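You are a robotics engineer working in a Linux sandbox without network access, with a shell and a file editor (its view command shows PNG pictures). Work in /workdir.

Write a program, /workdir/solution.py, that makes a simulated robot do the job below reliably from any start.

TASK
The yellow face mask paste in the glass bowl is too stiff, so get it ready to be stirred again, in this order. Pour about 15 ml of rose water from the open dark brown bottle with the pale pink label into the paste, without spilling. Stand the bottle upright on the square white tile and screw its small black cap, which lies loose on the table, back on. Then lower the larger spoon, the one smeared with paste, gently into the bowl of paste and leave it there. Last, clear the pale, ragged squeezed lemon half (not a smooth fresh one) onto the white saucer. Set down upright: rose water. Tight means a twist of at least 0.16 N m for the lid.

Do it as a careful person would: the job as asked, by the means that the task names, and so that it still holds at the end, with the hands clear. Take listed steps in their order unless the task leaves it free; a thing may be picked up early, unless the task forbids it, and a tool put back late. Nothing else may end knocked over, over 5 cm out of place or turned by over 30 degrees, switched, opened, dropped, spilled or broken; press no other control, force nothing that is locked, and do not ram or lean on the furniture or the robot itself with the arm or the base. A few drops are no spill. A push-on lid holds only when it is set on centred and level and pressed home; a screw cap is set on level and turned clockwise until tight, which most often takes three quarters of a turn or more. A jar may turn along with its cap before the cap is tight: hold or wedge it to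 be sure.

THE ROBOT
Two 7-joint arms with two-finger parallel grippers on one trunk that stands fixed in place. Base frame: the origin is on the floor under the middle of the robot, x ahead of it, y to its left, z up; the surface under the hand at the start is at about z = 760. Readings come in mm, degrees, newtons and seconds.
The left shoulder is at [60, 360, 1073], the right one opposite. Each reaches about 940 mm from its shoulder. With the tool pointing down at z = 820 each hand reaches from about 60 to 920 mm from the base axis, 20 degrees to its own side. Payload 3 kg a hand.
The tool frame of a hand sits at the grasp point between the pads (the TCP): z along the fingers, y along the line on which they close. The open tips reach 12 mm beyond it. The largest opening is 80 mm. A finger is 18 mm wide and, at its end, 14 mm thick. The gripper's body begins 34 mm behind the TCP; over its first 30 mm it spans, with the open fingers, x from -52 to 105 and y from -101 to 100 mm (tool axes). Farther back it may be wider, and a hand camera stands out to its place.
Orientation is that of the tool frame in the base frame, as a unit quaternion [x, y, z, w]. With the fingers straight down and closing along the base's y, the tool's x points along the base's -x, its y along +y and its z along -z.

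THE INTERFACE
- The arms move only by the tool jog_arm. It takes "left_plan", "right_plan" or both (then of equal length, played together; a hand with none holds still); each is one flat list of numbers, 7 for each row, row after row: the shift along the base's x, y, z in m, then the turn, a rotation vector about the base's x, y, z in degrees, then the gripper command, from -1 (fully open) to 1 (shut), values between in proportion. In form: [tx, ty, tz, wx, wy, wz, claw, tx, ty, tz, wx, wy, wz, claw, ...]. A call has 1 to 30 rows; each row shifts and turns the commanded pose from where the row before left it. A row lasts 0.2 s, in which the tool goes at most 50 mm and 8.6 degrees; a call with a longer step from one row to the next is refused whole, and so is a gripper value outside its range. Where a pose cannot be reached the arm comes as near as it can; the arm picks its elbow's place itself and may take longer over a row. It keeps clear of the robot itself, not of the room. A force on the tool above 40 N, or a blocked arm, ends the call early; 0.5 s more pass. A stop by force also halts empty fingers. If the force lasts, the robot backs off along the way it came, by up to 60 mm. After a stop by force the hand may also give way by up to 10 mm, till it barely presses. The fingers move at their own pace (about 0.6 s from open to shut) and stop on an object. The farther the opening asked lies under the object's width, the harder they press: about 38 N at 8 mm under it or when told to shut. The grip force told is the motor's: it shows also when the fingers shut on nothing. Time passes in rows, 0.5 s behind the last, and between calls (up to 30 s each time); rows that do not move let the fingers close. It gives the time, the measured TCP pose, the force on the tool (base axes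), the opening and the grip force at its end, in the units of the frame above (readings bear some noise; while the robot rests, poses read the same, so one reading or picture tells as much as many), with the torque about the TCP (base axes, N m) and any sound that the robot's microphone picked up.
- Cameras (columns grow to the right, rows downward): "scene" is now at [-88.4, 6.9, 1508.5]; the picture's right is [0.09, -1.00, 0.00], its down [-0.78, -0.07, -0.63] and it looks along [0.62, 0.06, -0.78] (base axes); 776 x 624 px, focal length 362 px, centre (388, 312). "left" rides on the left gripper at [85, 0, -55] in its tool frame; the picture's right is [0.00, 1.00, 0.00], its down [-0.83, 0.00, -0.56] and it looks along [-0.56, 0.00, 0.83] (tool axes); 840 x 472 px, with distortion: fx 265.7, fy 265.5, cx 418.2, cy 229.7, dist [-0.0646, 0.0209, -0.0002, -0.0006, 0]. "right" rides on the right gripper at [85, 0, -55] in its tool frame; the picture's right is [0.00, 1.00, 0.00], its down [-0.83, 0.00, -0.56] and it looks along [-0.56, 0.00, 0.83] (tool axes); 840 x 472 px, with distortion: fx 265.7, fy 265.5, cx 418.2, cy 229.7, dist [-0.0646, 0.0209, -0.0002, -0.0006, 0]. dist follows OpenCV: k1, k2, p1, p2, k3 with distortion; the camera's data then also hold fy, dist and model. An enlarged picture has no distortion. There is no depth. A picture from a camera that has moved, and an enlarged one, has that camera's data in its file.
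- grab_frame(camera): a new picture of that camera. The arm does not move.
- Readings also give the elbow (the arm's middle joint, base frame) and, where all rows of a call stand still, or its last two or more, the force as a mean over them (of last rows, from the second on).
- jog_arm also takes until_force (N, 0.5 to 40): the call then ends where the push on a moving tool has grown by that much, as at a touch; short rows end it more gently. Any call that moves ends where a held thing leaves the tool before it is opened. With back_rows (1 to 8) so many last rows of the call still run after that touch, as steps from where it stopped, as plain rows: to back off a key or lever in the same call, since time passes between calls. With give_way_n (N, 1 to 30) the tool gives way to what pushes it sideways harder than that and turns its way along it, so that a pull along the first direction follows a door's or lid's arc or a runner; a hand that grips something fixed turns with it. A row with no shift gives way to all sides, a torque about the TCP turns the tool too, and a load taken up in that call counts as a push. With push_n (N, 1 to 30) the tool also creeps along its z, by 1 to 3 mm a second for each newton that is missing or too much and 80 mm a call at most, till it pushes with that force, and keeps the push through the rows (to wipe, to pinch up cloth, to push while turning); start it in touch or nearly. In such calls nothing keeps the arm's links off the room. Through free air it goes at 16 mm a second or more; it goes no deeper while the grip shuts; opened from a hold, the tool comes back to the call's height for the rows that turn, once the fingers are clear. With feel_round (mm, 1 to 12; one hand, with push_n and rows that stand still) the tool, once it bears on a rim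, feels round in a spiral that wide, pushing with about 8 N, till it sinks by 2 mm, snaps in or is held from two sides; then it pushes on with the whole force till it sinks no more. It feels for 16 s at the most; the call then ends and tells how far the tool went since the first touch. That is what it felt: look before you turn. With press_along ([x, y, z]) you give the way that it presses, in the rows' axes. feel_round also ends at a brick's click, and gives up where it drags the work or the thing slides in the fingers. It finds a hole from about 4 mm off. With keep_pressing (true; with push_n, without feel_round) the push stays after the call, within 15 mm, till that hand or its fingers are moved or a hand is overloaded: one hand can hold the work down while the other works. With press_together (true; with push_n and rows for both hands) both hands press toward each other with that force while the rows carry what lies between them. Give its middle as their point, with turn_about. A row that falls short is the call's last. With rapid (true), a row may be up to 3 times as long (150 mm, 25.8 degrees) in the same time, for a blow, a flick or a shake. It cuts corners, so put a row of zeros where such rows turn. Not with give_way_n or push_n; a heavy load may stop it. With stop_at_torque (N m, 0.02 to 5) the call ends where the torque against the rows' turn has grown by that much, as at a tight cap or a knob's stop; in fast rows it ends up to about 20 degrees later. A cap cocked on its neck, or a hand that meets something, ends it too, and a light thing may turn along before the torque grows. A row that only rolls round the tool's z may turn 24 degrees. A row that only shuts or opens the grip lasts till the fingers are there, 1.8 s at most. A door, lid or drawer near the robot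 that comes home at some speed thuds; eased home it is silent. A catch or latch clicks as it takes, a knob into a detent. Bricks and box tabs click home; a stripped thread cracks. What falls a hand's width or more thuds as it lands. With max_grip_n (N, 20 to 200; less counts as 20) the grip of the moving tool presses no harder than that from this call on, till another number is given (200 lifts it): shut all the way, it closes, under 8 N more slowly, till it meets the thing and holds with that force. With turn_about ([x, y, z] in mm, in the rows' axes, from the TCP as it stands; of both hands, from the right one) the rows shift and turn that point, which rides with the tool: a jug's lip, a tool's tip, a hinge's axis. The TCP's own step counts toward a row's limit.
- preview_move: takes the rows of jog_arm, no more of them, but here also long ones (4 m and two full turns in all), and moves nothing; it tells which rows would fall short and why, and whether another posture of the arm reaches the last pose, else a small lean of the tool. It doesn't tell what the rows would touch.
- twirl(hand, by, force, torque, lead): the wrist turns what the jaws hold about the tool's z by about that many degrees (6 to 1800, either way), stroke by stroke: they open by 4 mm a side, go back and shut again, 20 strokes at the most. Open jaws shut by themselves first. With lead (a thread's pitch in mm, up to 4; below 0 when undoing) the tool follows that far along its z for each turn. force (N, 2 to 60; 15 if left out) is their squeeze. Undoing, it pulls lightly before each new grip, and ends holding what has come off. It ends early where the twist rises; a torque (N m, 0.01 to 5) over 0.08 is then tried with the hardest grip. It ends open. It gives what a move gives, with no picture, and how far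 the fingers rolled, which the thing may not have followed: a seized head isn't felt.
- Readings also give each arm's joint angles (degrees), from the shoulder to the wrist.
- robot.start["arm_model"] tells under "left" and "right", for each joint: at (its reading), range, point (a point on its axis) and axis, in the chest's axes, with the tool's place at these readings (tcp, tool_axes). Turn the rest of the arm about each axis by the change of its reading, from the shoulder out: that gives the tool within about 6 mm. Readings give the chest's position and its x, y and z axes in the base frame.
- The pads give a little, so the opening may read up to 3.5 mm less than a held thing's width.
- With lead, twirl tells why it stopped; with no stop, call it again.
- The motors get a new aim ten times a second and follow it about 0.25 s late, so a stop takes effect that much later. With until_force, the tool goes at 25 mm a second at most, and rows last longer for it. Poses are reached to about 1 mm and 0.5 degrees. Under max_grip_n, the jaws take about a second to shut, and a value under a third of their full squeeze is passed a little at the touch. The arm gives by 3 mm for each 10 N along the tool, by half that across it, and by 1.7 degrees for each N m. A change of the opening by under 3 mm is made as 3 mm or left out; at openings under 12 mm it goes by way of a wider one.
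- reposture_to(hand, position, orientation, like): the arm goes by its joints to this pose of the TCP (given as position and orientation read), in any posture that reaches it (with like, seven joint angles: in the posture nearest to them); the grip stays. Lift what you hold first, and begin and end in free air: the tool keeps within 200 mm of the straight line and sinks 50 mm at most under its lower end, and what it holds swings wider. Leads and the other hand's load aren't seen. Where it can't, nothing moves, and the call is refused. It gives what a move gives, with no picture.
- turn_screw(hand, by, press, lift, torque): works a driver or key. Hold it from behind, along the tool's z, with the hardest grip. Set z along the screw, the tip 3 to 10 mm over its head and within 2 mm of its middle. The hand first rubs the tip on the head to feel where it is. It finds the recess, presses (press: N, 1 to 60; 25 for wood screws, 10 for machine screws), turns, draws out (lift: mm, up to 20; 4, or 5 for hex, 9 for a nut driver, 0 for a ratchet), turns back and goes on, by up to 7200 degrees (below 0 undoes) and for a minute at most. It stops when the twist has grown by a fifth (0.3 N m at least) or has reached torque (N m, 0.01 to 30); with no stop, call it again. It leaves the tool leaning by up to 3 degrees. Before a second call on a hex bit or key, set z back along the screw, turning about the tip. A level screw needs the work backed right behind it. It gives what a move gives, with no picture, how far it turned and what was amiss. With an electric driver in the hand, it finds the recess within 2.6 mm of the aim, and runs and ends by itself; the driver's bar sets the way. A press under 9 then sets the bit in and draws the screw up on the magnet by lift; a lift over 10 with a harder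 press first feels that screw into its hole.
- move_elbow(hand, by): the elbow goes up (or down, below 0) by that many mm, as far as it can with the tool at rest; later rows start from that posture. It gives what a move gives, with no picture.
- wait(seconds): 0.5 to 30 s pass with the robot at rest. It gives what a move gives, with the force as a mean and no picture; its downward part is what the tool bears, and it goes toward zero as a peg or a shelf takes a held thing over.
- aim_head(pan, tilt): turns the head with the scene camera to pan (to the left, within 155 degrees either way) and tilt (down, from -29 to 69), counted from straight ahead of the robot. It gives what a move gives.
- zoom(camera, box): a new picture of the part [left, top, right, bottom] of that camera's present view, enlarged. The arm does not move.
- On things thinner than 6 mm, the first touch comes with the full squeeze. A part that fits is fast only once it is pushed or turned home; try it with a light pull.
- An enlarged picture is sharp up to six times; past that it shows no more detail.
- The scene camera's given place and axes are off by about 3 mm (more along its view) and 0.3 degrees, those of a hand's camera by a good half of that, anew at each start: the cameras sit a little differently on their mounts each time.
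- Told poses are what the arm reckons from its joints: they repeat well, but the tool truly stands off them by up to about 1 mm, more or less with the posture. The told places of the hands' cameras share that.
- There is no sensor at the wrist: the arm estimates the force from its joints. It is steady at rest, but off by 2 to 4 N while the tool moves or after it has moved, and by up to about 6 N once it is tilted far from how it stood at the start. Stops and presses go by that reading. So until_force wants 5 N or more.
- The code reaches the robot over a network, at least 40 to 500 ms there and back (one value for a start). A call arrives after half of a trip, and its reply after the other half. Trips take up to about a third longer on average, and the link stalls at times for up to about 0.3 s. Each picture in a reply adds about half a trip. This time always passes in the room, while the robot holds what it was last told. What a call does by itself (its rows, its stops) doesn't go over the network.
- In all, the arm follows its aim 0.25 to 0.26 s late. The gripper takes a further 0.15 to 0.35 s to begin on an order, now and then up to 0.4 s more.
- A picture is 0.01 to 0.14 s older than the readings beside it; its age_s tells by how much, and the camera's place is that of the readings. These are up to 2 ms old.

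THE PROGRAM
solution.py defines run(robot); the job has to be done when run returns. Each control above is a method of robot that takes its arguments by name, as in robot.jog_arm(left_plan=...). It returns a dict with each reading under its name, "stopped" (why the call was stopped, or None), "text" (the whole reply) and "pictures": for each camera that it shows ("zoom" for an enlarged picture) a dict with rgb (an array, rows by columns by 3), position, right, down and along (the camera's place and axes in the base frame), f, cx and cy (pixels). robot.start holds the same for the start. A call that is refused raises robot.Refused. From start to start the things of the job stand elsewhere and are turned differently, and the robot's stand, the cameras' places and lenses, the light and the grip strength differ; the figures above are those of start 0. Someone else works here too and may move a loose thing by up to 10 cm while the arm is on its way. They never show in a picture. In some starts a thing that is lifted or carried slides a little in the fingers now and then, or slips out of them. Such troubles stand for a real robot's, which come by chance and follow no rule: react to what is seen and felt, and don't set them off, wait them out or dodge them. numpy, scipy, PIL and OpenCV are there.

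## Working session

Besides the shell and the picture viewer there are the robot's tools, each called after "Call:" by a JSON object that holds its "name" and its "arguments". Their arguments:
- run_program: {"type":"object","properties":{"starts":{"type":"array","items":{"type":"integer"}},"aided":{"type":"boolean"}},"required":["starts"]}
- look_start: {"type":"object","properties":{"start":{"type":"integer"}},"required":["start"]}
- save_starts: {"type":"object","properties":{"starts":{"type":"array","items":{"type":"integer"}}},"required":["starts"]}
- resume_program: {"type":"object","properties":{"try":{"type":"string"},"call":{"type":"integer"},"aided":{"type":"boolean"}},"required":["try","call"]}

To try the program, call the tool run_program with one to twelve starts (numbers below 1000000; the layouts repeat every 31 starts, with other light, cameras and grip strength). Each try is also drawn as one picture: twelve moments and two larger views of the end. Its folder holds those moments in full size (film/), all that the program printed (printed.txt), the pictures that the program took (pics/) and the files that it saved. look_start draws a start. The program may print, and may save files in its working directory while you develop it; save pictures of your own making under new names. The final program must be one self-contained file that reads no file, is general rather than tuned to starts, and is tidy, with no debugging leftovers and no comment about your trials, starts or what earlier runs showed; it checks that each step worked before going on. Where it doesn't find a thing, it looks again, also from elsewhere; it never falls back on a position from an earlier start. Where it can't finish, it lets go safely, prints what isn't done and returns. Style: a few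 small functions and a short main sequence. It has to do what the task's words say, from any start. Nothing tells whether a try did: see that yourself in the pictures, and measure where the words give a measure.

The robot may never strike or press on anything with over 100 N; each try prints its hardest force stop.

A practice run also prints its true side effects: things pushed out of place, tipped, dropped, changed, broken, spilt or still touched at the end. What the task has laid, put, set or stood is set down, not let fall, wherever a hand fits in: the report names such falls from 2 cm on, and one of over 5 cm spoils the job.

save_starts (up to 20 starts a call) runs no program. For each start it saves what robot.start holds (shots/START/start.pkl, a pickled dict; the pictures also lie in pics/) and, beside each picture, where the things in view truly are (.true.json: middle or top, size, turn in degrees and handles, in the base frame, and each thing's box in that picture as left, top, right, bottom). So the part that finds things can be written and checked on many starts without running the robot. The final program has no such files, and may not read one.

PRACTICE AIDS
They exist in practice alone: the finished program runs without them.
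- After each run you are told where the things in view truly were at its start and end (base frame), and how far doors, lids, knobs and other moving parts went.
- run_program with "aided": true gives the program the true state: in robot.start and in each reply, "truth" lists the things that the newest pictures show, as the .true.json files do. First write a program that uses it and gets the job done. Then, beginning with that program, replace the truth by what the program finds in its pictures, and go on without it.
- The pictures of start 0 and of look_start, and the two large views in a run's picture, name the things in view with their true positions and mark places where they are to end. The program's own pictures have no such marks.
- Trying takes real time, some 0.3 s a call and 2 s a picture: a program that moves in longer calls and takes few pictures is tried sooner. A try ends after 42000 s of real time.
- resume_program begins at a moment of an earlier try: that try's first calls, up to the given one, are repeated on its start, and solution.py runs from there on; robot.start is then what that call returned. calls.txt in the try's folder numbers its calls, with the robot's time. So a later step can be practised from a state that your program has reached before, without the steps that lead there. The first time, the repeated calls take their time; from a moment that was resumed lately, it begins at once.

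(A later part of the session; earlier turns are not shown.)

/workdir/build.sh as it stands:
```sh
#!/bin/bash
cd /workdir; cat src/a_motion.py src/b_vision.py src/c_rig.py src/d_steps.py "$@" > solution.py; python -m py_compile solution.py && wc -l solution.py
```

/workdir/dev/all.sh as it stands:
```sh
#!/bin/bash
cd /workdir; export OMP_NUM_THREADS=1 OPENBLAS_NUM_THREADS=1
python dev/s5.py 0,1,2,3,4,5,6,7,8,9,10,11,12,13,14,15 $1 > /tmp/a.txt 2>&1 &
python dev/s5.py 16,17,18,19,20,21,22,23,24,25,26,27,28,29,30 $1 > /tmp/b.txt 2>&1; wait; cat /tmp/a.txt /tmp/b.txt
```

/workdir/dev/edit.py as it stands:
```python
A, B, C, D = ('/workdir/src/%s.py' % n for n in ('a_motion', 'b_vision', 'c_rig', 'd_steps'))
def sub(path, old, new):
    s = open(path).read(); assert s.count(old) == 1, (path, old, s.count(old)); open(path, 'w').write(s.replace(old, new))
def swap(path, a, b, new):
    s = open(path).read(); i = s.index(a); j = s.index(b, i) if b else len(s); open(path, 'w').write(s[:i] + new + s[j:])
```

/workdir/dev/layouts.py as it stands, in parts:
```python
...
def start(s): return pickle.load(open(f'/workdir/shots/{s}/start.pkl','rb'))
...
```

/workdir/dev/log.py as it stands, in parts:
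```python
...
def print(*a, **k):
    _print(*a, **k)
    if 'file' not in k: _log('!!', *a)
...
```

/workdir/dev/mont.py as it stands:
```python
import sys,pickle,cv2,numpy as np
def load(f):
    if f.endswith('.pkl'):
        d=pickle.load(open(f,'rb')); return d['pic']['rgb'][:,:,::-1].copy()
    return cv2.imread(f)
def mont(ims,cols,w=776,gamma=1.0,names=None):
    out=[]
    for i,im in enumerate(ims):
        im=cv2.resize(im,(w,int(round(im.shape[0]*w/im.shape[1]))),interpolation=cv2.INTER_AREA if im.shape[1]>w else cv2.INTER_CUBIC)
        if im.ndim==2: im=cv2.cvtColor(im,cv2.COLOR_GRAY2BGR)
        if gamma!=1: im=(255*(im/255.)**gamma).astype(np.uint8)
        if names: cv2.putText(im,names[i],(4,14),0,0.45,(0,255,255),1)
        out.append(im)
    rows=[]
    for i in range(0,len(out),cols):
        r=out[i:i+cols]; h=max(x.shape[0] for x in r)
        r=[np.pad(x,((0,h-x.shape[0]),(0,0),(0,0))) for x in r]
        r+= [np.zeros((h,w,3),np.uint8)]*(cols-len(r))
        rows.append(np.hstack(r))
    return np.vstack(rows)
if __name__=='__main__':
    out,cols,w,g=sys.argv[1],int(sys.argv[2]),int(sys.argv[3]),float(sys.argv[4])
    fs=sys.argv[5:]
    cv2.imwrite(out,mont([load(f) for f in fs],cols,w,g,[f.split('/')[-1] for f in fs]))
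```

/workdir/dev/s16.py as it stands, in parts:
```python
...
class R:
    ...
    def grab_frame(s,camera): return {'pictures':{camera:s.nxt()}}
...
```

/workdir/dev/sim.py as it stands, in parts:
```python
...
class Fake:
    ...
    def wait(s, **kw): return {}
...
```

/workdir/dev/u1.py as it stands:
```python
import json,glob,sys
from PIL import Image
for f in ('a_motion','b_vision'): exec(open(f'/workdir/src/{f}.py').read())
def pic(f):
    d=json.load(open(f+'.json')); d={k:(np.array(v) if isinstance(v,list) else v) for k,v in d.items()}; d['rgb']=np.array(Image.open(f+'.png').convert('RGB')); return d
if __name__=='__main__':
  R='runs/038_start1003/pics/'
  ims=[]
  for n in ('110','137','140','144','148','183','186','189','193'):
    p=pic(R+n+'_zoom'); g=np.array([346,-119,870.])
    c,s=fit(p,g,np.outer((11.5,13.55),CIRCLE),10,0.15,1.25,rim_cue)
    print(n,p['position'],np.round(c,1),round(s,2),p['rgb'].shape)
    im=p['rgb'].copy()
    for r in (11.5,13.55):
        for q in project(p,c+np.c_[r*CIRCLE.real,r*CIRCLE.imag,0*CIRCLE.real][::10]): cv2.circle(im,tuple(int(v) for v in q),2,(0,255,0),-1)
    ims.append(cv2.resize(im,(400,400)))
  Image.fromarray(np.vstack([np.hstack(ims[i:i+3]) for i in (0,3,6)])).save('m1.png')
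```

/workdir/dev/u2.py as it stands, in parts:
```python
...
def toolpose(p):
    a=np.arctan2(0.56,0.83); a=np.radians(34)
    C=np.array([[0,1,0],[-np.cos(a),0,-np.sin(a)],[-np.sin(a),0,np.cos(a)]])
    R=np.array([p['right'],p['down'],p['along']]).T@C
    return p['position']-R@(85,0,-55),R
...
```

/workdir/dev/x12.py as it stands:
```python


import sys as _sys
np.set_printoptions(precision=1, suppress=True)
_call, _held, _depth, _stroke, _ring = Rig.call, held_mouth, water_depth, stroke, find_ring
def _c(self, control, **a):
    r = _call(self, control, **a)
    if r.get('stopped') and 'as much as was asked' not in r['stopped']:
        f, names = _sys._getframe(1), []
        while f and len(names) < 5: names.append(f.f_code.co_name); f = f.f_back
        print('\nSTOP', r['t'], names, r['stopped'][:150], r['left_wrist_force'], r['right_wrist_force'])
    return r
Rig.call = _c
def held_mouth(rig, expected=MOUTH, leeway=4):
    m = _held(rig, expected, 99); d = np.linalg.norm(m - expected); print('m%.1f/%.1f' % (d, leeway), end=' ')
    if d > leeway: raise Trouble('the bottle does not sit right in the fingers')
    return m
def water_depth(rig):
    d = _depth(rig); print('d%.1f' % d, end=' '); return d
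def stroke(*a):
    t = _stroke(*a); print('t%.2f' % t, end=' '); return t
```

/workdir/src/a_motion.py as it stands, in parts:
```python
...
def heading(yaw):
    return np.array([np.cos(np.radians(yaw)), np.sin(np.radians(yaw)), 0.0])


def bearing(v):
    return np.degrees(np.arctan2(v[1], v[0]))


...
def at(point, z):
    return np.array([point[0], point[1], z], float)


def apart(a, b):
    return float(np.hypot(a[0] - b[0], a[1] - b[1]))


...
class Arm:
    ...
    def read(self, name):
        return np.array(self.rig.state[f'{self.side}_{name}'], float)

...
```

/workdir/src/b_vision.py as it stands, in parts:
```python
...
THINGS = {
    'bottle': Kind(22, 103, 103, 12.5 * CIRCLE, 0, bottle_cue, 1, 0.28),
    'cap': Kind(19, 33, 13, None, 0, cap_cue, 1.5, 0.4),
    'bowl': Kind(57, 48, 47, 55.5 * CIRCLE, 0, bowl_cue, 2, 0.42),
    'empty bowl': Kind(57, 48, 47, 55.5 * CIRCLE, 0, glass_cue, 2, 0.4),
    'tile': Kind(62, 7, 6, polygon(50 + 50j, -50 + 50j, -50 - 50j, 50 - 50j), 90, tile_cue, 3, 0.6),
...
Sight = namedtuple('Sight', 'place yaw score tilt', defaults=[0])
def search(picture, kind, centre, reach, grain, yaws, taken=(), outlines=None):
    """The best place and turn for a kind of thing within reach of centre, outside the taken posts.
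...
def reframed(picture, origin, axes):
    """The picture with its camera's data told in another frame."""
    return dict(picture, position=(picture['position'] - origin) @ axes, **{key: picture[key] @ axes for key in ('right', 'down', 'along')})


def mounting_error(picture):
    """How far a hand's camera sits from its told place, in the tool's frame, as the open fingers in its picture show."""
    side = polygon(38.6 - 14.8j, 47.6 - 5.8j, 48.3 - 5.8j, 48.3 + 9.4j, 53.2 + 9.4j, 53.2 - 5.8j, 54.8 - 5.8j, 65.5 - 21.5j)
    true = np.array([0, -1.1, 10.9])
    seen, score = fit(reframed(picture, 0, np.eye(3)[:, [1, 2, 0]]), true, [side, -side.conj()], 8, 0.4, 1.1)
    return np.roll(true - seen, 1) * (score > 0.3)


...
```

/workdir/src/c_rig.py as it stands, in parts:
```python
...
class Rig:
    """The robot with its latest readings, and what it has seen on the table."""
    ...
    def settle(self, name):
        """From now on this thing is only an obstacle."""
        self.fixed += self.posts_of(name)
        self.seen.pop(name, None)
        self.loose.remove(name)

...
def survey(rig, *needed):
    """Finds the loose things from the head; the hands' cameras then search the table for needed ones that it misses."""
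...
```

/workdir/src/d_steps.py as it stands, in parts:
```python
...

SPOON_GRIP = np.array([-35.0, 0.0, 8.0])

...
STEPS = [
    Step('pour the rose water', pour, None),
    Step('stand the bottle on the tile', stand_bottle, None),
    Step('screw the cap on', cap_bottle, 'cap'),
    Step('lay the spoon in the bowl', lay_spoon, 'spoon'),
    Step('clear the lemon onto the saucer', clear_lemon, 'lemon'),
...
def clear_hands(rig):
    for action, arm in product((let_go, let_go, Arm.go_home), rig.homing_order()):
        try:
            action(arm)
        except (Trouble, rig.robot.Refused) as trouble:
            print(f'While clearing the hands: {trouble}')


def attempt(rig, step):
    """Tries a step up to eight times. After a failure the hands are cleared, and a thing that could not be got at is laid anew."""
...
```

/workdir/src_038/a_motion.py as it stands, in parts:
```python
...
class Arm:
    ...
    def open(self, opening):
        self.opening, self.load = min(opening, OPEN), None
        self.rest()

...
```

Call:
{"name": "run_program", "arguments": {"starts": [1073,1074,1076,1077]}}

```text
start 1073: the program ran to its end; ended at 459 s after 287 calls; force stops 0; side effects: none; picture: runs/055_start1073/film.png
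truly, at the start (base frame, mm): rose water bottle middle [494.0, 107.0, 811.0], turned 125.0 degrees; glass mixing bowl middle [719.0, -156.0, 784.0], turned -104.0 degrees; white test tile middle [392.0, -237.0, 763.0], turned 79.0 degrees; dessert spoon middle [383.0, 166.0, 767.0], turned 103.0 degrees; squeezed lemon half middle [618.0, 125.0, 775.0]; saucer middle [879.0, 320.0, 770.0], turned 69.0 degrees; lid middle [440.0, 10.0, 770.0], turned 90.0 degrees; dial middle [465.0, 485.0, 808.0], turned to 0.0 degrees (shut 0.0, open 355.0); empty glass bowl middle [625.0, 475.0, 784.0], turned 90.0 degrees; kitchen timer middle [465.0, 485.0, 777.0], turned 70.0 degrees; teaspoon middle [485.0, -435.0, 767.0], turned 98.0 degrees; lid middle [355.0, -455.0, 841.0], turned 110.0 degrees; lid middle [615.0, 600.0, 842.0], turned 90.0 degrees; cornflour tub middle [355.0, -455.0, 801.0], turned 110.0 degrees; small glass jar middle [615.0, 600.0, 803.0], turned 90.0 degrees; fresh lemon half middle [785.0, -355.0, 774.0]
truly, at the end (base frame, mm): rose water bottle middle [393.0, -238.0, 818.0], turned 95.0 degrees; glass mixing bowl middle [719.0, -156.0, 784.0], turned -104.0 degrees; white test tile middle [392.0, -237.0, 763.0], turned 79.0 degrees; dessert spoon middle [767.0, -165.0, 803.0], turned 170.0 degrees; squeezed lemon half middle [874.0, 325.0, 779.0]; saucer middle [879.0, 320.0, 770.0], turned 69.0 degrees; lid middle [355.0, -455.0, 841.0], turned 110.0 degrees; lid middle [360.0, -575.0, 852.0], turned 125.0 degrees; dial middle [465.0, 485.0, 808.0], turned to 0.0 degrees (shut 0.0, open 355.0); lid middle [393.0, -238.0, 863.0], turned 140.0 degrees; cornflour tub middle [355.0, -455.0, 801.0], turned 110.0 degrees; lid middle [475.0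, -585.0, 829.0], turned 130.0 degrees; honey jar middle [360.0, -575.0, 808.0], turned 125.0 degrees; kitchen timer middle [465.0, 485.0, 777.0], turned 70.0 degrees; teaspoon middle [485.0, -435.0, 767.0], turned 98.0 degrees; turmeric jar middle [475.0, -585.0, 796.0], turned 130.0 degrees
truly, parts that move: dial turns from 0 (shut) to 355 (open) degrees: 0 at the start, 0 to 0 on the way, 0 at the end; kitchen scale tare button slides from 0 (shut) to 2 (open) mm: -0 at the start, -0 to -0 on the way, -0 at the end
d47.2 m0.8/4.0 m0.8/4.0 m0.8/4.0 d47.0 m0.1/2.3 m0.1/2.3 d55.5 m0.8/4.0 m0.0/1.0 m0.0/1.0 d60.8 m0.8/4.0 m0.8/4.0 m1.0/4.0 
STOP 248.4 ['play', 'rest', 'press_cap', 'seat_cap', '<genexpr>'] stopped in row 12 (left hand): it sank and bears again, or is held from two sides; the commanded pose is now the measured one [-2.6, -1.7, -0.5] [-1.5, -1.5, -2.9]
t-0.04 t-0.04 t-0.02 t0.05 t-0.01 t-0.00 t0.63 t0.48 Done.

start 1074: the program ran to its end; ended at 520 s after 323 calls; force stops 0; side effects: none; picture: runs/055_start1074/film.png
truly, at the start (base frame, mm): rose water bottle middle [591.0, 100.0, 811.0], turned 167.0 degrees; glass mixing bowl middle [771.0, -102.0, 784.0], turned 32.0 degrees; white test tile middle [640.0, -284.0, 763.0], turned -33.0 degrees; dessert spoon middle [498.0, 272.0, 767.0], turned 140.0 degrees; squeezed lemon half middle [718.0, 76.0, 775.0]; saucer middle [889.0, 210.0, 770.0], turned -26.0 degrees; lid middle [540.0, -40.0, 770.0], turned 90.0 degrees; dial middle [565.0, 435.0, 808.0], turned to 0.0 degrees (shut 0.0, open 355.0); lid middle [455.0, -505.0, 841.0], turned 110.0 degrees; kitchen timer middle [565.0, 435.0, 777.0], turned 70.0 degrees; teaspoon middle [585.0, -485.0, 767.0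], turned 98.0 degrees; cornflour tub middle [455.0, -505.0, 801.0], turned 110.0 degrees
truly, at the end (base frame, mm): rose water bottle middle [640.0, -284.0, 818.0], turned 154.0 degrees; glass mixing bowl middle [771.0, -102.0, 784.0], turned 32.0 degrees; white test tile middle [640.0, -284.0, 763.0], turned -33.0 degrees; dessert spoon middle [804.0, -138.0, 803.0], turned 128.0 degrees; squeezed lemon half middle [879.0, 208.0, 779.0]; saucer middle [888.0, 212.0, 770.0], turned -26.0 degrees; lid middle [455.0, -505.0, 841.0], turned 110.0 degrees; lid middle [460.0, -625.0, 852.0], turned 125.0 degrees; cornflour tub middle [455.0, -505.0, 801.0], turned 110.0 degrees; dial middle [565.0, 435.0, 808.0], turned to 0.0 degrees (shut 0.0, open 355.0); honey jar middle [460.0, -625.0, 808.0], turned 125.0 degrees; kitchen timer middle [565.0, 435.0, 777.0], turned 70.0 degrees; lid middle [640.0, -284.0, 863.0], turned 149.0 degrees; lid middle [575.0, -635.0, 829.0], turned 130.0 degrees; kitchen scale middle [515.0, 585.0, 769.0], turned 90.0 degrees; teaspoon middle [585.0, -485.0, 767.0], turned 98.0 degrees
truly, parts that move: dial turns from 0 (shut) to 355 (open) degrees: 0 at the start, 0 to 0 on the way, 0 at the end; kitchen scale tare button slides from 0 (shut) to 2 (open) mm: -0 at the start, -0 to -0 on the way, -0 at the end
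d54.9 m1.3/4.0 m1.3/4.0 m1.3/4.0 d54.7 m0.1/2.3 m0.1/2.3 d63.5 m2.3/4.0 m0.6/1.0 m0.6/1.0 d68.5 m2.9/4.0 m2.9/4.0 m1.1/4.0 
STOP 258.8 ['play', 'rest', 'press_cap', 'seat_cap', '<genexpr>'] stopped in row 12 (left hand): it sank and bears again, or is held from two sides; the commanded pose is now the measured one [-0.5, 0.5, -3.7] [-3.3, 1.5, -2.4]
t-0.04 t-0.05 t0.01 t0.10 t-0.01 t-0.04 t0.53 t0.52 Trying to lay the spoon in the bowl: the spoon seems to have been moved
Done.

start 1076: the program ran to its end; ended at 403 s after 262 calls; force stops 0; side effects: none; picture: runs/055_start1076/film.png
truly, at the start (base frame, mm): rose water bottle middle [514.0, -2.0, 811.0], turned -112.0 degrees; glass mixing bowl middle [685.0, -81.0, 784.0], turned 70.0 degrees; white test tile middle [514.0, -295.0, 763.0], turned -33.0 degrees; dessert spoon middle [368.0, 117.0, 767.0], turned -147.0 degrees; squeezed lemon half middle [618.0, 75.0, 775.0]; saucer middle [629.0, 229.0, 770.0], turned 109.0 degrees; dial middle [465.0, 435.0, 808.0], turned to 0.0 degrees (shut 0.0, open 355.0); fresh lemon half middle [785.0, -405.0, 774.0]; teaspoon middle [485.0, -485.0, 767.0], turned 98.0 degrees; kitchen timer middle [465.0, 435.0, 777.0], turned 70.0 degrees; lid middle [440.0, -40.0, 770.0], turned 90.0 degrees; empty glass bowl middle [625.0, 425.0, 784.0], turned 90.0 degrees; lid middle [355.0, -505.0, 841.0], turned 110.0 degrees; fresh lemon half middle [805.0, -495.0, 773.0]; cornflour tub middle [355.0, -505.0, 801.0], turned 110.0 degrees; lemon juicer middle [610.0, -600.0, 797.0], turned 120.0 degrees
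truly, at the end (base frame, mm): rose water bottle middle [513.0, -295.0, 818.0], turned -152.0 degrees; glass mixing bowl middle [685.0, -81.0, 784.0], turned 70.0 degrees; white test tile middle [514.0, -295.0, 763.0], turned -33.0 degrees; dessert spoon middle [637.0, -72.0, 802.0], turned -10.0 degrees; squeezed lemon half middle [632.0, 232.0, 779.0]; saucer middle [629.0, 229.0, 770.0], turned 109.0 degrees; lid middle [355.0, -505.0, 841.0], turned 110.0 degrees; lid middle [513.0, -295.0, 863.0], turned 158.0 degrees; dial middle [465.0, 435.0, 808.0], turned to 0.0 degrees (shut 0.0, open 355.0); lid middle [360.0, -625.0, 852.0], turned 125.0 degrees; cornflour tub middle [355.0, -505.0, 801.0], turned 110.0 degrees; kitchen timer middle [465.0, 435.0, 777.0], turned 70.0 degrees; lid middle [475.0, -635.0, 829.0], turned 130.0 degrees; teaspoon middle [485.0, -485.0, 767.0], turned 98.0 degrees; lid middle [615.0, 550.0, 842.0], turned 90.0 degrees; honey jar middle [360.0, -625.0, 808.0], turned 125.0 degrees
truly, parts that move: dial turns from 0 (shut) to 355 (open) degrees: 0 at the start, 0 to 0 on the way, 0 at the end; kitchen scale tare button slides from 0 (shut) to 2 (open) mm: -0 at the start, -0 to -0 on the way, -0 at the end
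d55.8 m1.4/4.0 m1.4/4.0 m1.5/4.0 d55.7 m1.1/2.3 m1.1/2.3 d67.3 m2.1/4.0 m2.1/4.0 m1.1/4.0 t0.17 t0.04 t-0.08 t-0.01 t-0.10 t-0.01 t0.36 t0.27 Done.

start 1077: the program ran to its end; ended at 635 s after 385 calls; force stops 1, the hardest at 40 N; side effects: none; picture: runs/055_start1077/film.png
truly, at the start (base frame, mm): rose water bottle middle [782.0, -244.0, 811.0], turned 168.0 degrees; glass mixing bowl middle [890.0, -108.0, 784.0], turned 101.0 degrees; white test tile middle [577.0, -199.0, 763.0], turned -39.0 degrees; dessert spoon middle [527.0, 173.0, 767.0], turned 8.0 degrees; squeezed lemon half middle [718.0, 75.0, 775.0]; saucer middle [911.0, 164.0, 770.0], turned 6.0 degrees; dial middle [565.0, 435.0, 808.0], turned to 0.0 degrees (shut 0.0, open 355.0); kitchen timer middle [565.0, 435.0, 777.0], turned 70.0 degrees; lid middle [455.0, -505.0, 841.0], turned 110.0 degrees; teaspoon middle [585.0, -485.0, 767.0], turned 98.0 degrees; empty glass bowl middle [725.0, 425.0, 784.0], turned 90.0 degrees; cornflour tub middle [455.0, -505.0, 801.0], turned 110.0 degrees; lid middle [540.0, -40.0, 770.0], turned 90.0 degrees; lid middle [715.0, 550.0, 842.0], turned 90.0 degrees; lid middle [460.0, -625.0, 852.0], turned 125.0 degrees; lid middle [575.0, -635.0, 829.0], turned 130.0 degrees
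truly, at the end (base frame, mm): rose water bottle middle [581.0, -201.0, 818.0], turned -145.0 degrees; glass mixing bowl middle [890.0, -108.0, 784.0], turned 101.0 degrees; white test tile middle [577.0, -199.0, 763.0], turned -39.0 degrees; dessert spoon middle [842.0, -98.0, 803.0], turned -10.0 degrees; squeezed lemon half middle [899.0, 167.0, 779.0]; saucer middle [910.0, 164.0, 770.0], turned 6.0 degrees; lid middle [455.0, -505.0, 841.0], turned 110.0 degrees; lid middle [460.0, -625.0, 852.0], turned 125.0 degrees; cornflour tub middle [455.0, -505.0, 801.0], turned 110.0 degrees; dial middle [565.0, 435.0, 808.0], turned to 0.0 degrees (shut 0.0, open 355.0); honey jar middle [460.0, -625.0, 808.0], turned 125.0 degrees; kitchen timer middle [565.0, 435.0, 777.0], turned 70.0 degrees; lid middle [575.0, -635.0, 829.0], turned 130.0 degrees; lid middle [581.0, -201.0, 863.0], turned 153.0 degrees; kitchen scale middle [515.0, 585.0, 769.0], turned 90.0 degrees; teaspoon middle [585.0, -485.0, 767.0], turned 98.0 degrees
truly, parts that move: dial turns from 0 (shut) to 355 (open) degrees: 0 at the start, 0 to 0 on the way, 0 at the end; kitchen scale tare button slides from 0 (shut) to 2 (open) mm: -0 at the start, -0 to -0 on the way, -0 at the end
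d60.9 m1.1/4.0 m1.1/4.0 m1.1/4.0 d60.8 m2.8/2.3 Trying to pour the rose water: the bottle does not sit right in the fingers
d60.7 m0.8/4.0 m0.7/4.0 m0.7/4.0 d60.7 m0.0/2.3 m0.1/2.3 d70.8 m0.8/4.0 m0.1/1.0 m0.0/1.0 d74.3 m0.8/4.0 m0.8/4.0 m0.5/4.0 t0.02 t0.03 t0.00 t-0.03 t0.00 t0.08 t0.43 t0.57 
STOP 472.7 ['play', 'move', 'reach', 'pick', 'lay_spoon'] stopped in row 13 (right hand): the force on the tool passed its limit at 40 N (the readings are from after the stop); the commanded pose is now the m [-0.6, 1.1, -2.6] [0.3, 0.6, 0.9]
Trying to lay the spoon in the bowl: the right arm has stopped in row 13 (right hand): the force on the tool passed its limit at 40 N (the readings are from after the stop); the commanded pose is now the measured one
Done.
```

```bash
cd /workdir && R=runs/055_start1077; awk '$2>425 && $2<560 {printf "%s:%s@%d ", $1, substr($4,1,2),$2}' $R/calls.txt; echo; ls $R/pics | grep png | grep -v zoom | tail -22 | tr '\n' ' '; ls $R/film
```

```text
260:jo@425 261:jo@426 262:jo@433 263:jo@435 264:jo@436 265:jo@441 266:ai@443 267:gr@443 268:zo@443 269:zo@443 270:zo@444 271:zo@444 272:zo@445 273:zo@446 274:zo@446 275:zo@449 276:zo@450 277:jo@453 278:pr@458 279:jo@466 280:jo@468 281:gr@468 282:zo@468 283:jo@472 284:jo@473 285:jo@474 286:jo@476 287:jo@477 288:jo@478 289:jo@479 290:jo@480 291:jo@481 292:jo@482 293:jo@483 294:jo@484 295:jo@485 296:jo@486 297:jo@493 298:jo@494 299:jo@495 300:jo@498 301:ai@499 302:gr@499 303:zo@499 304:zo@500 305:zo@500 306:zo@501 307:zo@501 308:zo@502 309:zo@502 310:zo@505 311:zo@506 312:jo@509 313:pr@514 314:jo@522 315:jo@524 316:gr@524 317:zo@525 318:jo@528 319:gr@528 320:zo@529 321:jo@531 322:jo@533 323:pr@533 324:jo@538 325:gr@538 326:zo@539 327:jo@542 328:jo@544 329:jo@545 330:jo@547 331:jo@549 332:gr@549 333:zo@549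 334:zo@549 335:jo@550 336:jo@557 337:jo@558 
216_right.png 219_right.png 222_right.png 226_right.png 232_left.png 236_left.png 245_right.png 251_right.png 255_right.png 294_right.png 305_scene.png 320_right.png 342_scene.png 356_right.png 360_right.png 366_right.png 373_right.png 382_scene.png 391_left.png 394_left.png 404_left.png 410_left.png 00_0s.png
01_23s.png
02_63s.png
03_96s.png
04_141s.png
05_181s.png
06_253s.png
07_300s.png
08_418s.png
09_493s.png
10_592s.png
11_635s.png
```

```bash
cd /workdir && P=runs/055_start1077/pics; python dev/mont.py m1.png 3 560 0.8 $P/306_*.png $P/320_*.png $P/321_*.png $P/343_*.png $P/356_*.png $P/360_*.png; cat > /tmp/a.py <<'E'
exec(open('dev/u2.py').read().split("if __name__=='__main__':\n  D")[0])
np.set_printoptions(precision=2, suppress=True)
for n in (320,356,360):
    p,R=toolpose(pic(f'runs/055_start1077/pics/{n}_right')); print(n,p,R[:,2],R[:,0])
E
python /tmp/a.py
```

```text
320 [449.71 166.3  874.89] [ 0.61  0.09 -0.79] [0.78 0.11 0.61]
356 [448.17 162.03 874.35] [ 0.6   0.08 -0.79] [0.78 0.11 0.61]
360 [494.78 167.93 776.6 ] [ 0.61  0.09 -0.79] [0.78 0.12 0.62]
```

View /workdir/m1.png

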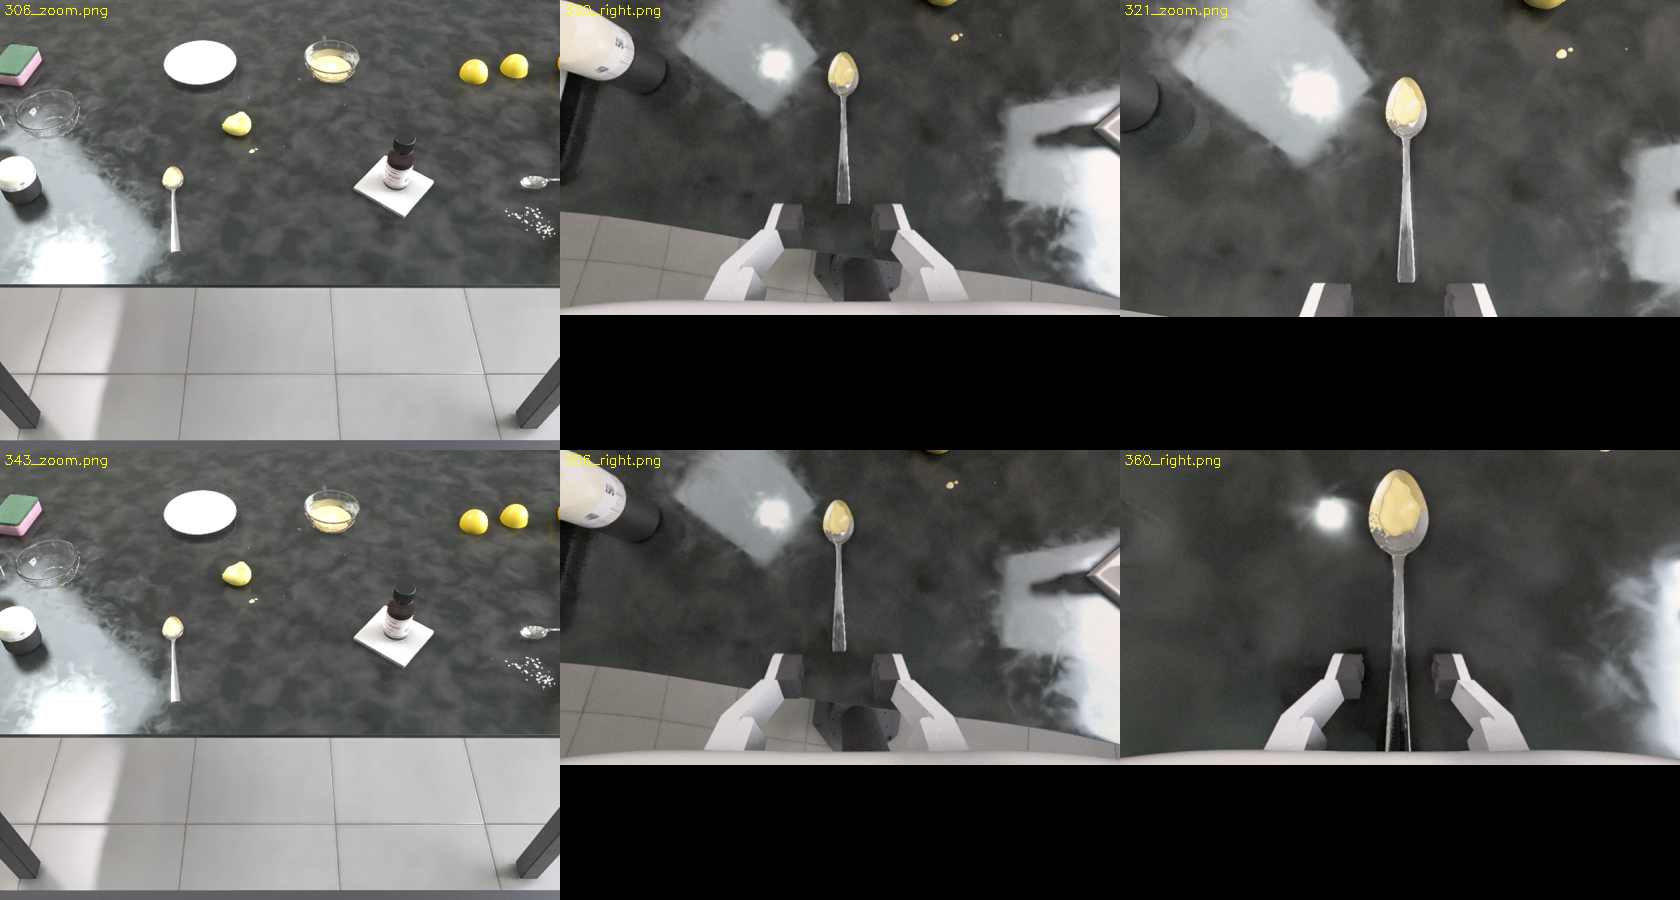

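```bash
cd /workdir && cat > dev/u17.py <<'E'
exec(open('dev/u2.py').read().split("if __name__=='__main__':\n  D")[0])
o=[]
for run in sorted(sum((glob.glob('runs/%s*'%a) for a in sys.argv[1:]),[])):
    for f in sorted(glob.glob(run+'/pics/*_[lr]*t.json')):
        d=json.load(open(f))
        if 'right' not in d: continue
        d={k:np.array(d[k]) for k in ('position','right','down','along')}
        p,R=toolpose(d)
        if p[2]<785: o.append((round(np.degrees(np.arctan2(-R[2,2],R[2,0]))),round(float(p[2]),1),run[5:8]+'_'+run[-4:]+f.split('_')[-1][0]))
print(' '.join('%d:%.1f(%s)'%x for x in sorted(o)))
E
python dev/u17.py 049 051 055; P=runs/055_start1074/pics; ls $P | grep png | grep -v zoom | tail -14 | tr '\n' ' '
```

```text
45:776.1(049_1063l) 45:776.2(049_1063l) 45:776.2(051_1094l) 45:776.4(051_1080l) 52:775.6(049_1070r) 52:776.4(049_1062l) 52:776.4(051_1077r) 52:776.4(051_1077r) 52:776.5(049_1065l) 52:776.6(055_1077r) 52:777.0(049_1066l) 60:775.9(051_1078r) 60:776.0(049_1071r) 80:774.4(049_1072r) 80:775.1(051_1075r) 80:775.1(051_1081r) 80:775.2(049_1064r) 80:775.2(051_1075r) 80:775.2(051_1075r) 80:775.5(049_1088r) 80:775.6(049_1088r) 80:775.6(055_1074r) 80:775.7(051_1079r) 80:775.7(051_1079r) 80:775.9(055_1076r) 80:776.0(051_1075r) 80:776.0(051_1082r) 80:776.2(049_1064r) 80:776.4(051_1098l) 80:776.6(049_1069r) 80:776.6(049_1088r) 81:776.0(049_1068r) 100:774.4(051_1074r) 100:774.7(049_1068l) 100:775.1(049_1067l) 100:775.3(055_1073r) 100:775.3(055_1074r)
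229_right.png 241_scene.png 256_right.png 259_right.png 279_scene.png 289_right.png 293_right.png 299_right.png 306_right.png 315_scene.png 324_left.png 327_left.png 336_left.png 342_left.png 
```

```bash
cd /workdir && cat > dev/u18.py <<'E'
# spoon confirm scores at the hold
exec(open('dev/u2.py').read().split("if __name__=='__main__':\n  D")[0])
K=THINGS['spoon']._replace(cue=no_cue)
for run in sorted(sum((glob.glob('runs/%s*'%a) for a in sys.argv[1:]),[])):
    fs=sorted(glob.glob(run+'/pics/*.png'))
    for i,f in enumerate(fs):
        if not f.endswith('t.png'): continue
        d=json.load(open(f[:-4]+'.json')); d={k:np.array(d[k]) for k in ('position','right','down','along')}
        pos,R=toolpose(d)
        if pos[2]>785: continue
        s=pic(run+'/pics/000_'+f[:-4].split('_')[-1]); e=mounting_error(reframed(s,*toolpose(s)))
        p=pic(fs[i+1][:-4]); p['position']=p['position']+R@e; best=None
        for yaw in (bearing(R[:,1])+90,bearing(R[:,1])-90):
            place=at(pos+96*heading(yaw),760); c=search(p,K,place,25,1,[yaw])
            if not best or c.score>best[0].score: best=c,place,yaw
        c,place,yaw=best; neg=[]
        for r in (-80,-50,-30,30,50,80):
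            q=place+r*heading(yaw); n=search(p,K,q,25,1,[yaw]); neg.append(n.score*(apart(n.place,q)<=10))
        print(run[5:],'pitch%.0f flip%d %.2f/%.0f neg %.2f'%(np.degrees(np.arctan2(-R[2,2],R[2,0])),yaw<bearing(R[:,1]),c.score,apart(c.place,place),max(neg)),end='; ')
E
python dev/u18.py 055 051 > /tmp/o1 & python dev/u18.py 049; wait; cat /tmp/o1; P=runs/055_start1074/pics; python dev/mont.py m1.png 4 420 0.8 $P/256_*.png $P/259_*.png $P/289_*.png $P/293_*.png
```

```text
049_start1062 pitch52 flip0 0.81/1 neg 0.00; 049_start1063 pitch45 flip0 0.79/2 neg 0.00; 049_start1063 pitch45 flip0 0.79/1 neg 0.00; 049_start1064 pitch80 flip0 0.07/16 neg 0.00; 049_start1064 pitch80 flip0 0.68/1 neg 0.00; 049_start1065 pitch52 flip0 0.79/1 neg 0.00; 049_start1066 pitch52 flip0 0.81/2 neg 0.00; 049_start1067 pitch100 flip1 0.76/6 neg 0.00; 049_start1068 pitch81 flip0 0.25/24 neg 0.00; 049_start1068 pitch100 flip1 0.78/1 neg 0.00; 049_start1069 pitch80 flip1 0.55/2 neg 0.00; 049_start1070 pitch52 flip0 0.79/0 neg 0.00; 049_start1071 pitch60 flip0 0.77/1 neg 0.00; 049_start1072 pitch80 flip0 0.69/1 neg 0.00; 049_start1088 pitch80 flip0 0.70/1 neg 0.00; 049_start1088 pitch80 flip0 0.32/21 neg 0.00; 049_start1088 pitch80 flip0 0.69/1 neg 0.00; 051_start1074 pitch100 flip1 0.81/4 neg 0.00; 051_start1075 pitch80 flip0 0.69/1 neg 0.14; 051_start1075 pitch80 flip0 0.71/2 neg 0.00; 051_start1075 pitch80 flip0 0.69/2 neg 0.00; 051_start1075 pitch80 flip0 0.67/1 neg 0.00; 051_start1077 pitch52 flip0 0.09/20 neg 0.00; 051_start1077 pitch52 flip0 0.78/1 neg 0.00; 051_start1078 pitch60 flip0 0.80/1 neg 0.00; 051_start1079 pitch80 flip0 0.66/2 neg 0.00; 051_start1079 pitch80 flip0 0.65/0 neg 0.00; 051_start1080 pitch45 flip0 0.78/2 neg 0.00; 051_start1081 pitch80 flip0 0.70/0 neg 0.00; 051_start1082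 pitch80 flip1 0.59/3 neg 0.00; 051_start1094 pitch45 flip0 0.78/1 neg 0.00; 051_start1098 pitch80 flip1 0.61/1 neg 0.00; 055_start1073 pitch100 flip1 0.80/4 neg 0.00; 055_start1074 pitch100 flip0 0.24/20 neg 0.00; 055_start1074 pitch80 flip0 0.66/0 neg 0.00; 055_start1076 pitch80 flip0 0.68/1 neg 0.00; 055_start1077 pitch52 flip0 0.79/2 neg 0.00; 
```

View /workdir/m1.png

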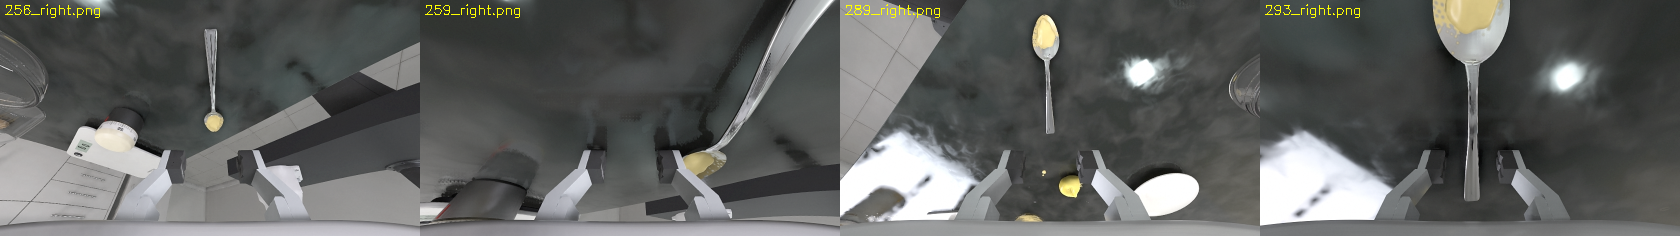

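```bash
cd /workdir && cat > /tmp/e.py <<'E'
exec(open('dev/edit.py').read())
sub(D,"SPOON_GRIP = np.array([-35.0, 0.0, 8.0])","SPOON_GRIP = np.array([-35.0, 0.0, 10.5])")
E
python /tmp/e.py; cat > dev/x13.py <<'E'


def run(robot):
    robot.start.update({k: v for k, v in robot.wait(seconds=0.5).items() if k != 'pictures'})
    for side in ('left', 'right'):
        robot.start['pictures'].update(robot.grab_frame(camera=side)['pictures'])
    rig = Rig(robot)
    rig.floors['bottle'] = 767
    rig.seen['bottle'] = Sight(np.array([515.0, -295, 767]), 0, 1)
    rig.seen['tile'] = Sight(np.array([514.0, -295, 760]), 0, 1)
    survey(rig)
    rig.settle('tile')
    print([attempt(rig, step) for step in STEPS[2:]])
    clear_hands(rig)
E
./build.sh dev/x12.py dev/x13.py
```

```text
1391 solution.py
```

Call:
{"name": "resume_program", "arguments": {"try": "051_start1076", "call": 274}}

```text
start 1076: the program ran to its end; ended at 1007 s after 389 calls; force stops 0; side effects: none; picture: runs/056_start1076/film.png
truly, at the start (base frame, mm): rose water bottle middle [514.0, -2.0, 811.0], turned -112.0 degrees; glass mixing bowl middle [685.0, -81.0, 784.0], turned 70.0 degrees; white test tile middle [514.0, -295.0, 763.0], turned -33.0 degrees; dessert spoon middle [368.0, 117.0, 767.0], turned -147.0 degrees; squeezed lemon half middle [618.0, 75.0, 775.0]; saucer middle [629.0, 229.0, 770.0], turned 109.0 degrees; dial middle [465.0, 435.0, 808.0], turned to 0.0 degrees (shut 0.0, open 355.0); fresh lemon half middle [785.0, -405.0, 774.0]; teaspoon middle [485.0, -485.0, 767.0], turned 98.0 degrees; kitchen timer middle [465.0, 435.0, 777.0], turned 70.0 degrees; lid middle [440.0, -40.0, 770.0], turned 90.0 degrees; empty glass bowl middle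 [625.0, 425.0, 784.0], turned 90.0 degrees; lid middle [355.0, -505.0, 841.0], turned 110.0 degrees; fresh lemon half middle [805.0, -495.0, 773.0]; cornflour tub middle [355.0, -505.0, 801.0], turned 110.0 degrees; lemon juicer middle [610.0, -600.0, 797.0], turned 120.0 degrees
truly, at the end (base frame, mm): rose water bottle middle [515.0, -295.0, 818.0], turned -154.0 degrees; glass mixing bowl middle [685.0, -81.0, 784.0], turned 70.0 degrees; white test tile middle [514.0, -295.0, 763.0], turned -33.0 degrees; dessert spoon middle [734.0, -80.0, 803.0], turned 180.0 degrees; squeezed lemon half middle [634.0, 230.0, 779.0]; saucer middle [629.0, 229.0, 770.0], turned 109.0 degrees; lid middle [355.0, -505.0, 841.0], turned 110.0 degrees; lid middle [515.0, -295.0, 863.0], turned -27.0 degrees; dial middle [465.0, 435.0, 808.0], turned to 0.0 degrees (shut 0.0, open 355.0); lid middle [360.0, -625.0, 852.0], turned 125.0 degrees; cornflour tub middle [355.0, -505.0, 801.0], turned 110.0 degrees; kitchen timer middle [465.0, 435.0, 777.0], turned 70.0 degrees; lid middle [475.0, -635.0, 829.0], turned 130.0 degrees; teaspoon middle [485.0, -485.0, 767.0], turned 98.0 degrees; lid middle [615.0, 550.0, 842.0], turned 90.0 degrees; honey jar middle [360.0, -625.0, 808.0], turned 125.0 degrees
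truly, parts that move: dial turns from 0 (shut) to 355 (open) degrees: 0 at the start, 0 to 0 on the way, 0 at the end; kitchen scale tare button slides from 0 (shut) to 2 (open) mm: -0 at the start, -0 to -0 on the way, -0 at the end
Trying to screw the cap on: the cap does not lie with its opening down
m0.6/4.0 
STOP 572.7 ['play', 'move', 'lift', 'pick', 'take_cap'] stopped in row 7 (left hand): the held thing left the tool; the commanded pose is now the measured one [0.8, 1.5, -1.2] [-3.1, -4.5, -0.9]
Trying to screw the cap on: the left arm has stopped in row 7 (left hand): the held thing left the tool; the commanded pose is now the measured one
Trying to screw the cap on: the cap does not lie with its opening down
Trying to screw the cap on: the cap does not lie with its opening down
m1.9/4.0 t0.01 t-0.08 t-0.04 t0.10 t0.02 t0.08 t0.62 t0.62 [True, True, True]
```

```bash
cd /workdir && ./build.sh && python dev/unused.py; rm -rf src_057; cp -r src src_057; md5sum solution.py; (ERR=4,-3,0 dev/all.sh > /tmp/all.txt 2>&1 &) 
```

```text
1356 solution.py
longest line 140 over 140: 0 longest function 22
[]
9d4eae0d2bf99fc98fc2f3a9a4fa7417  solution.py
```

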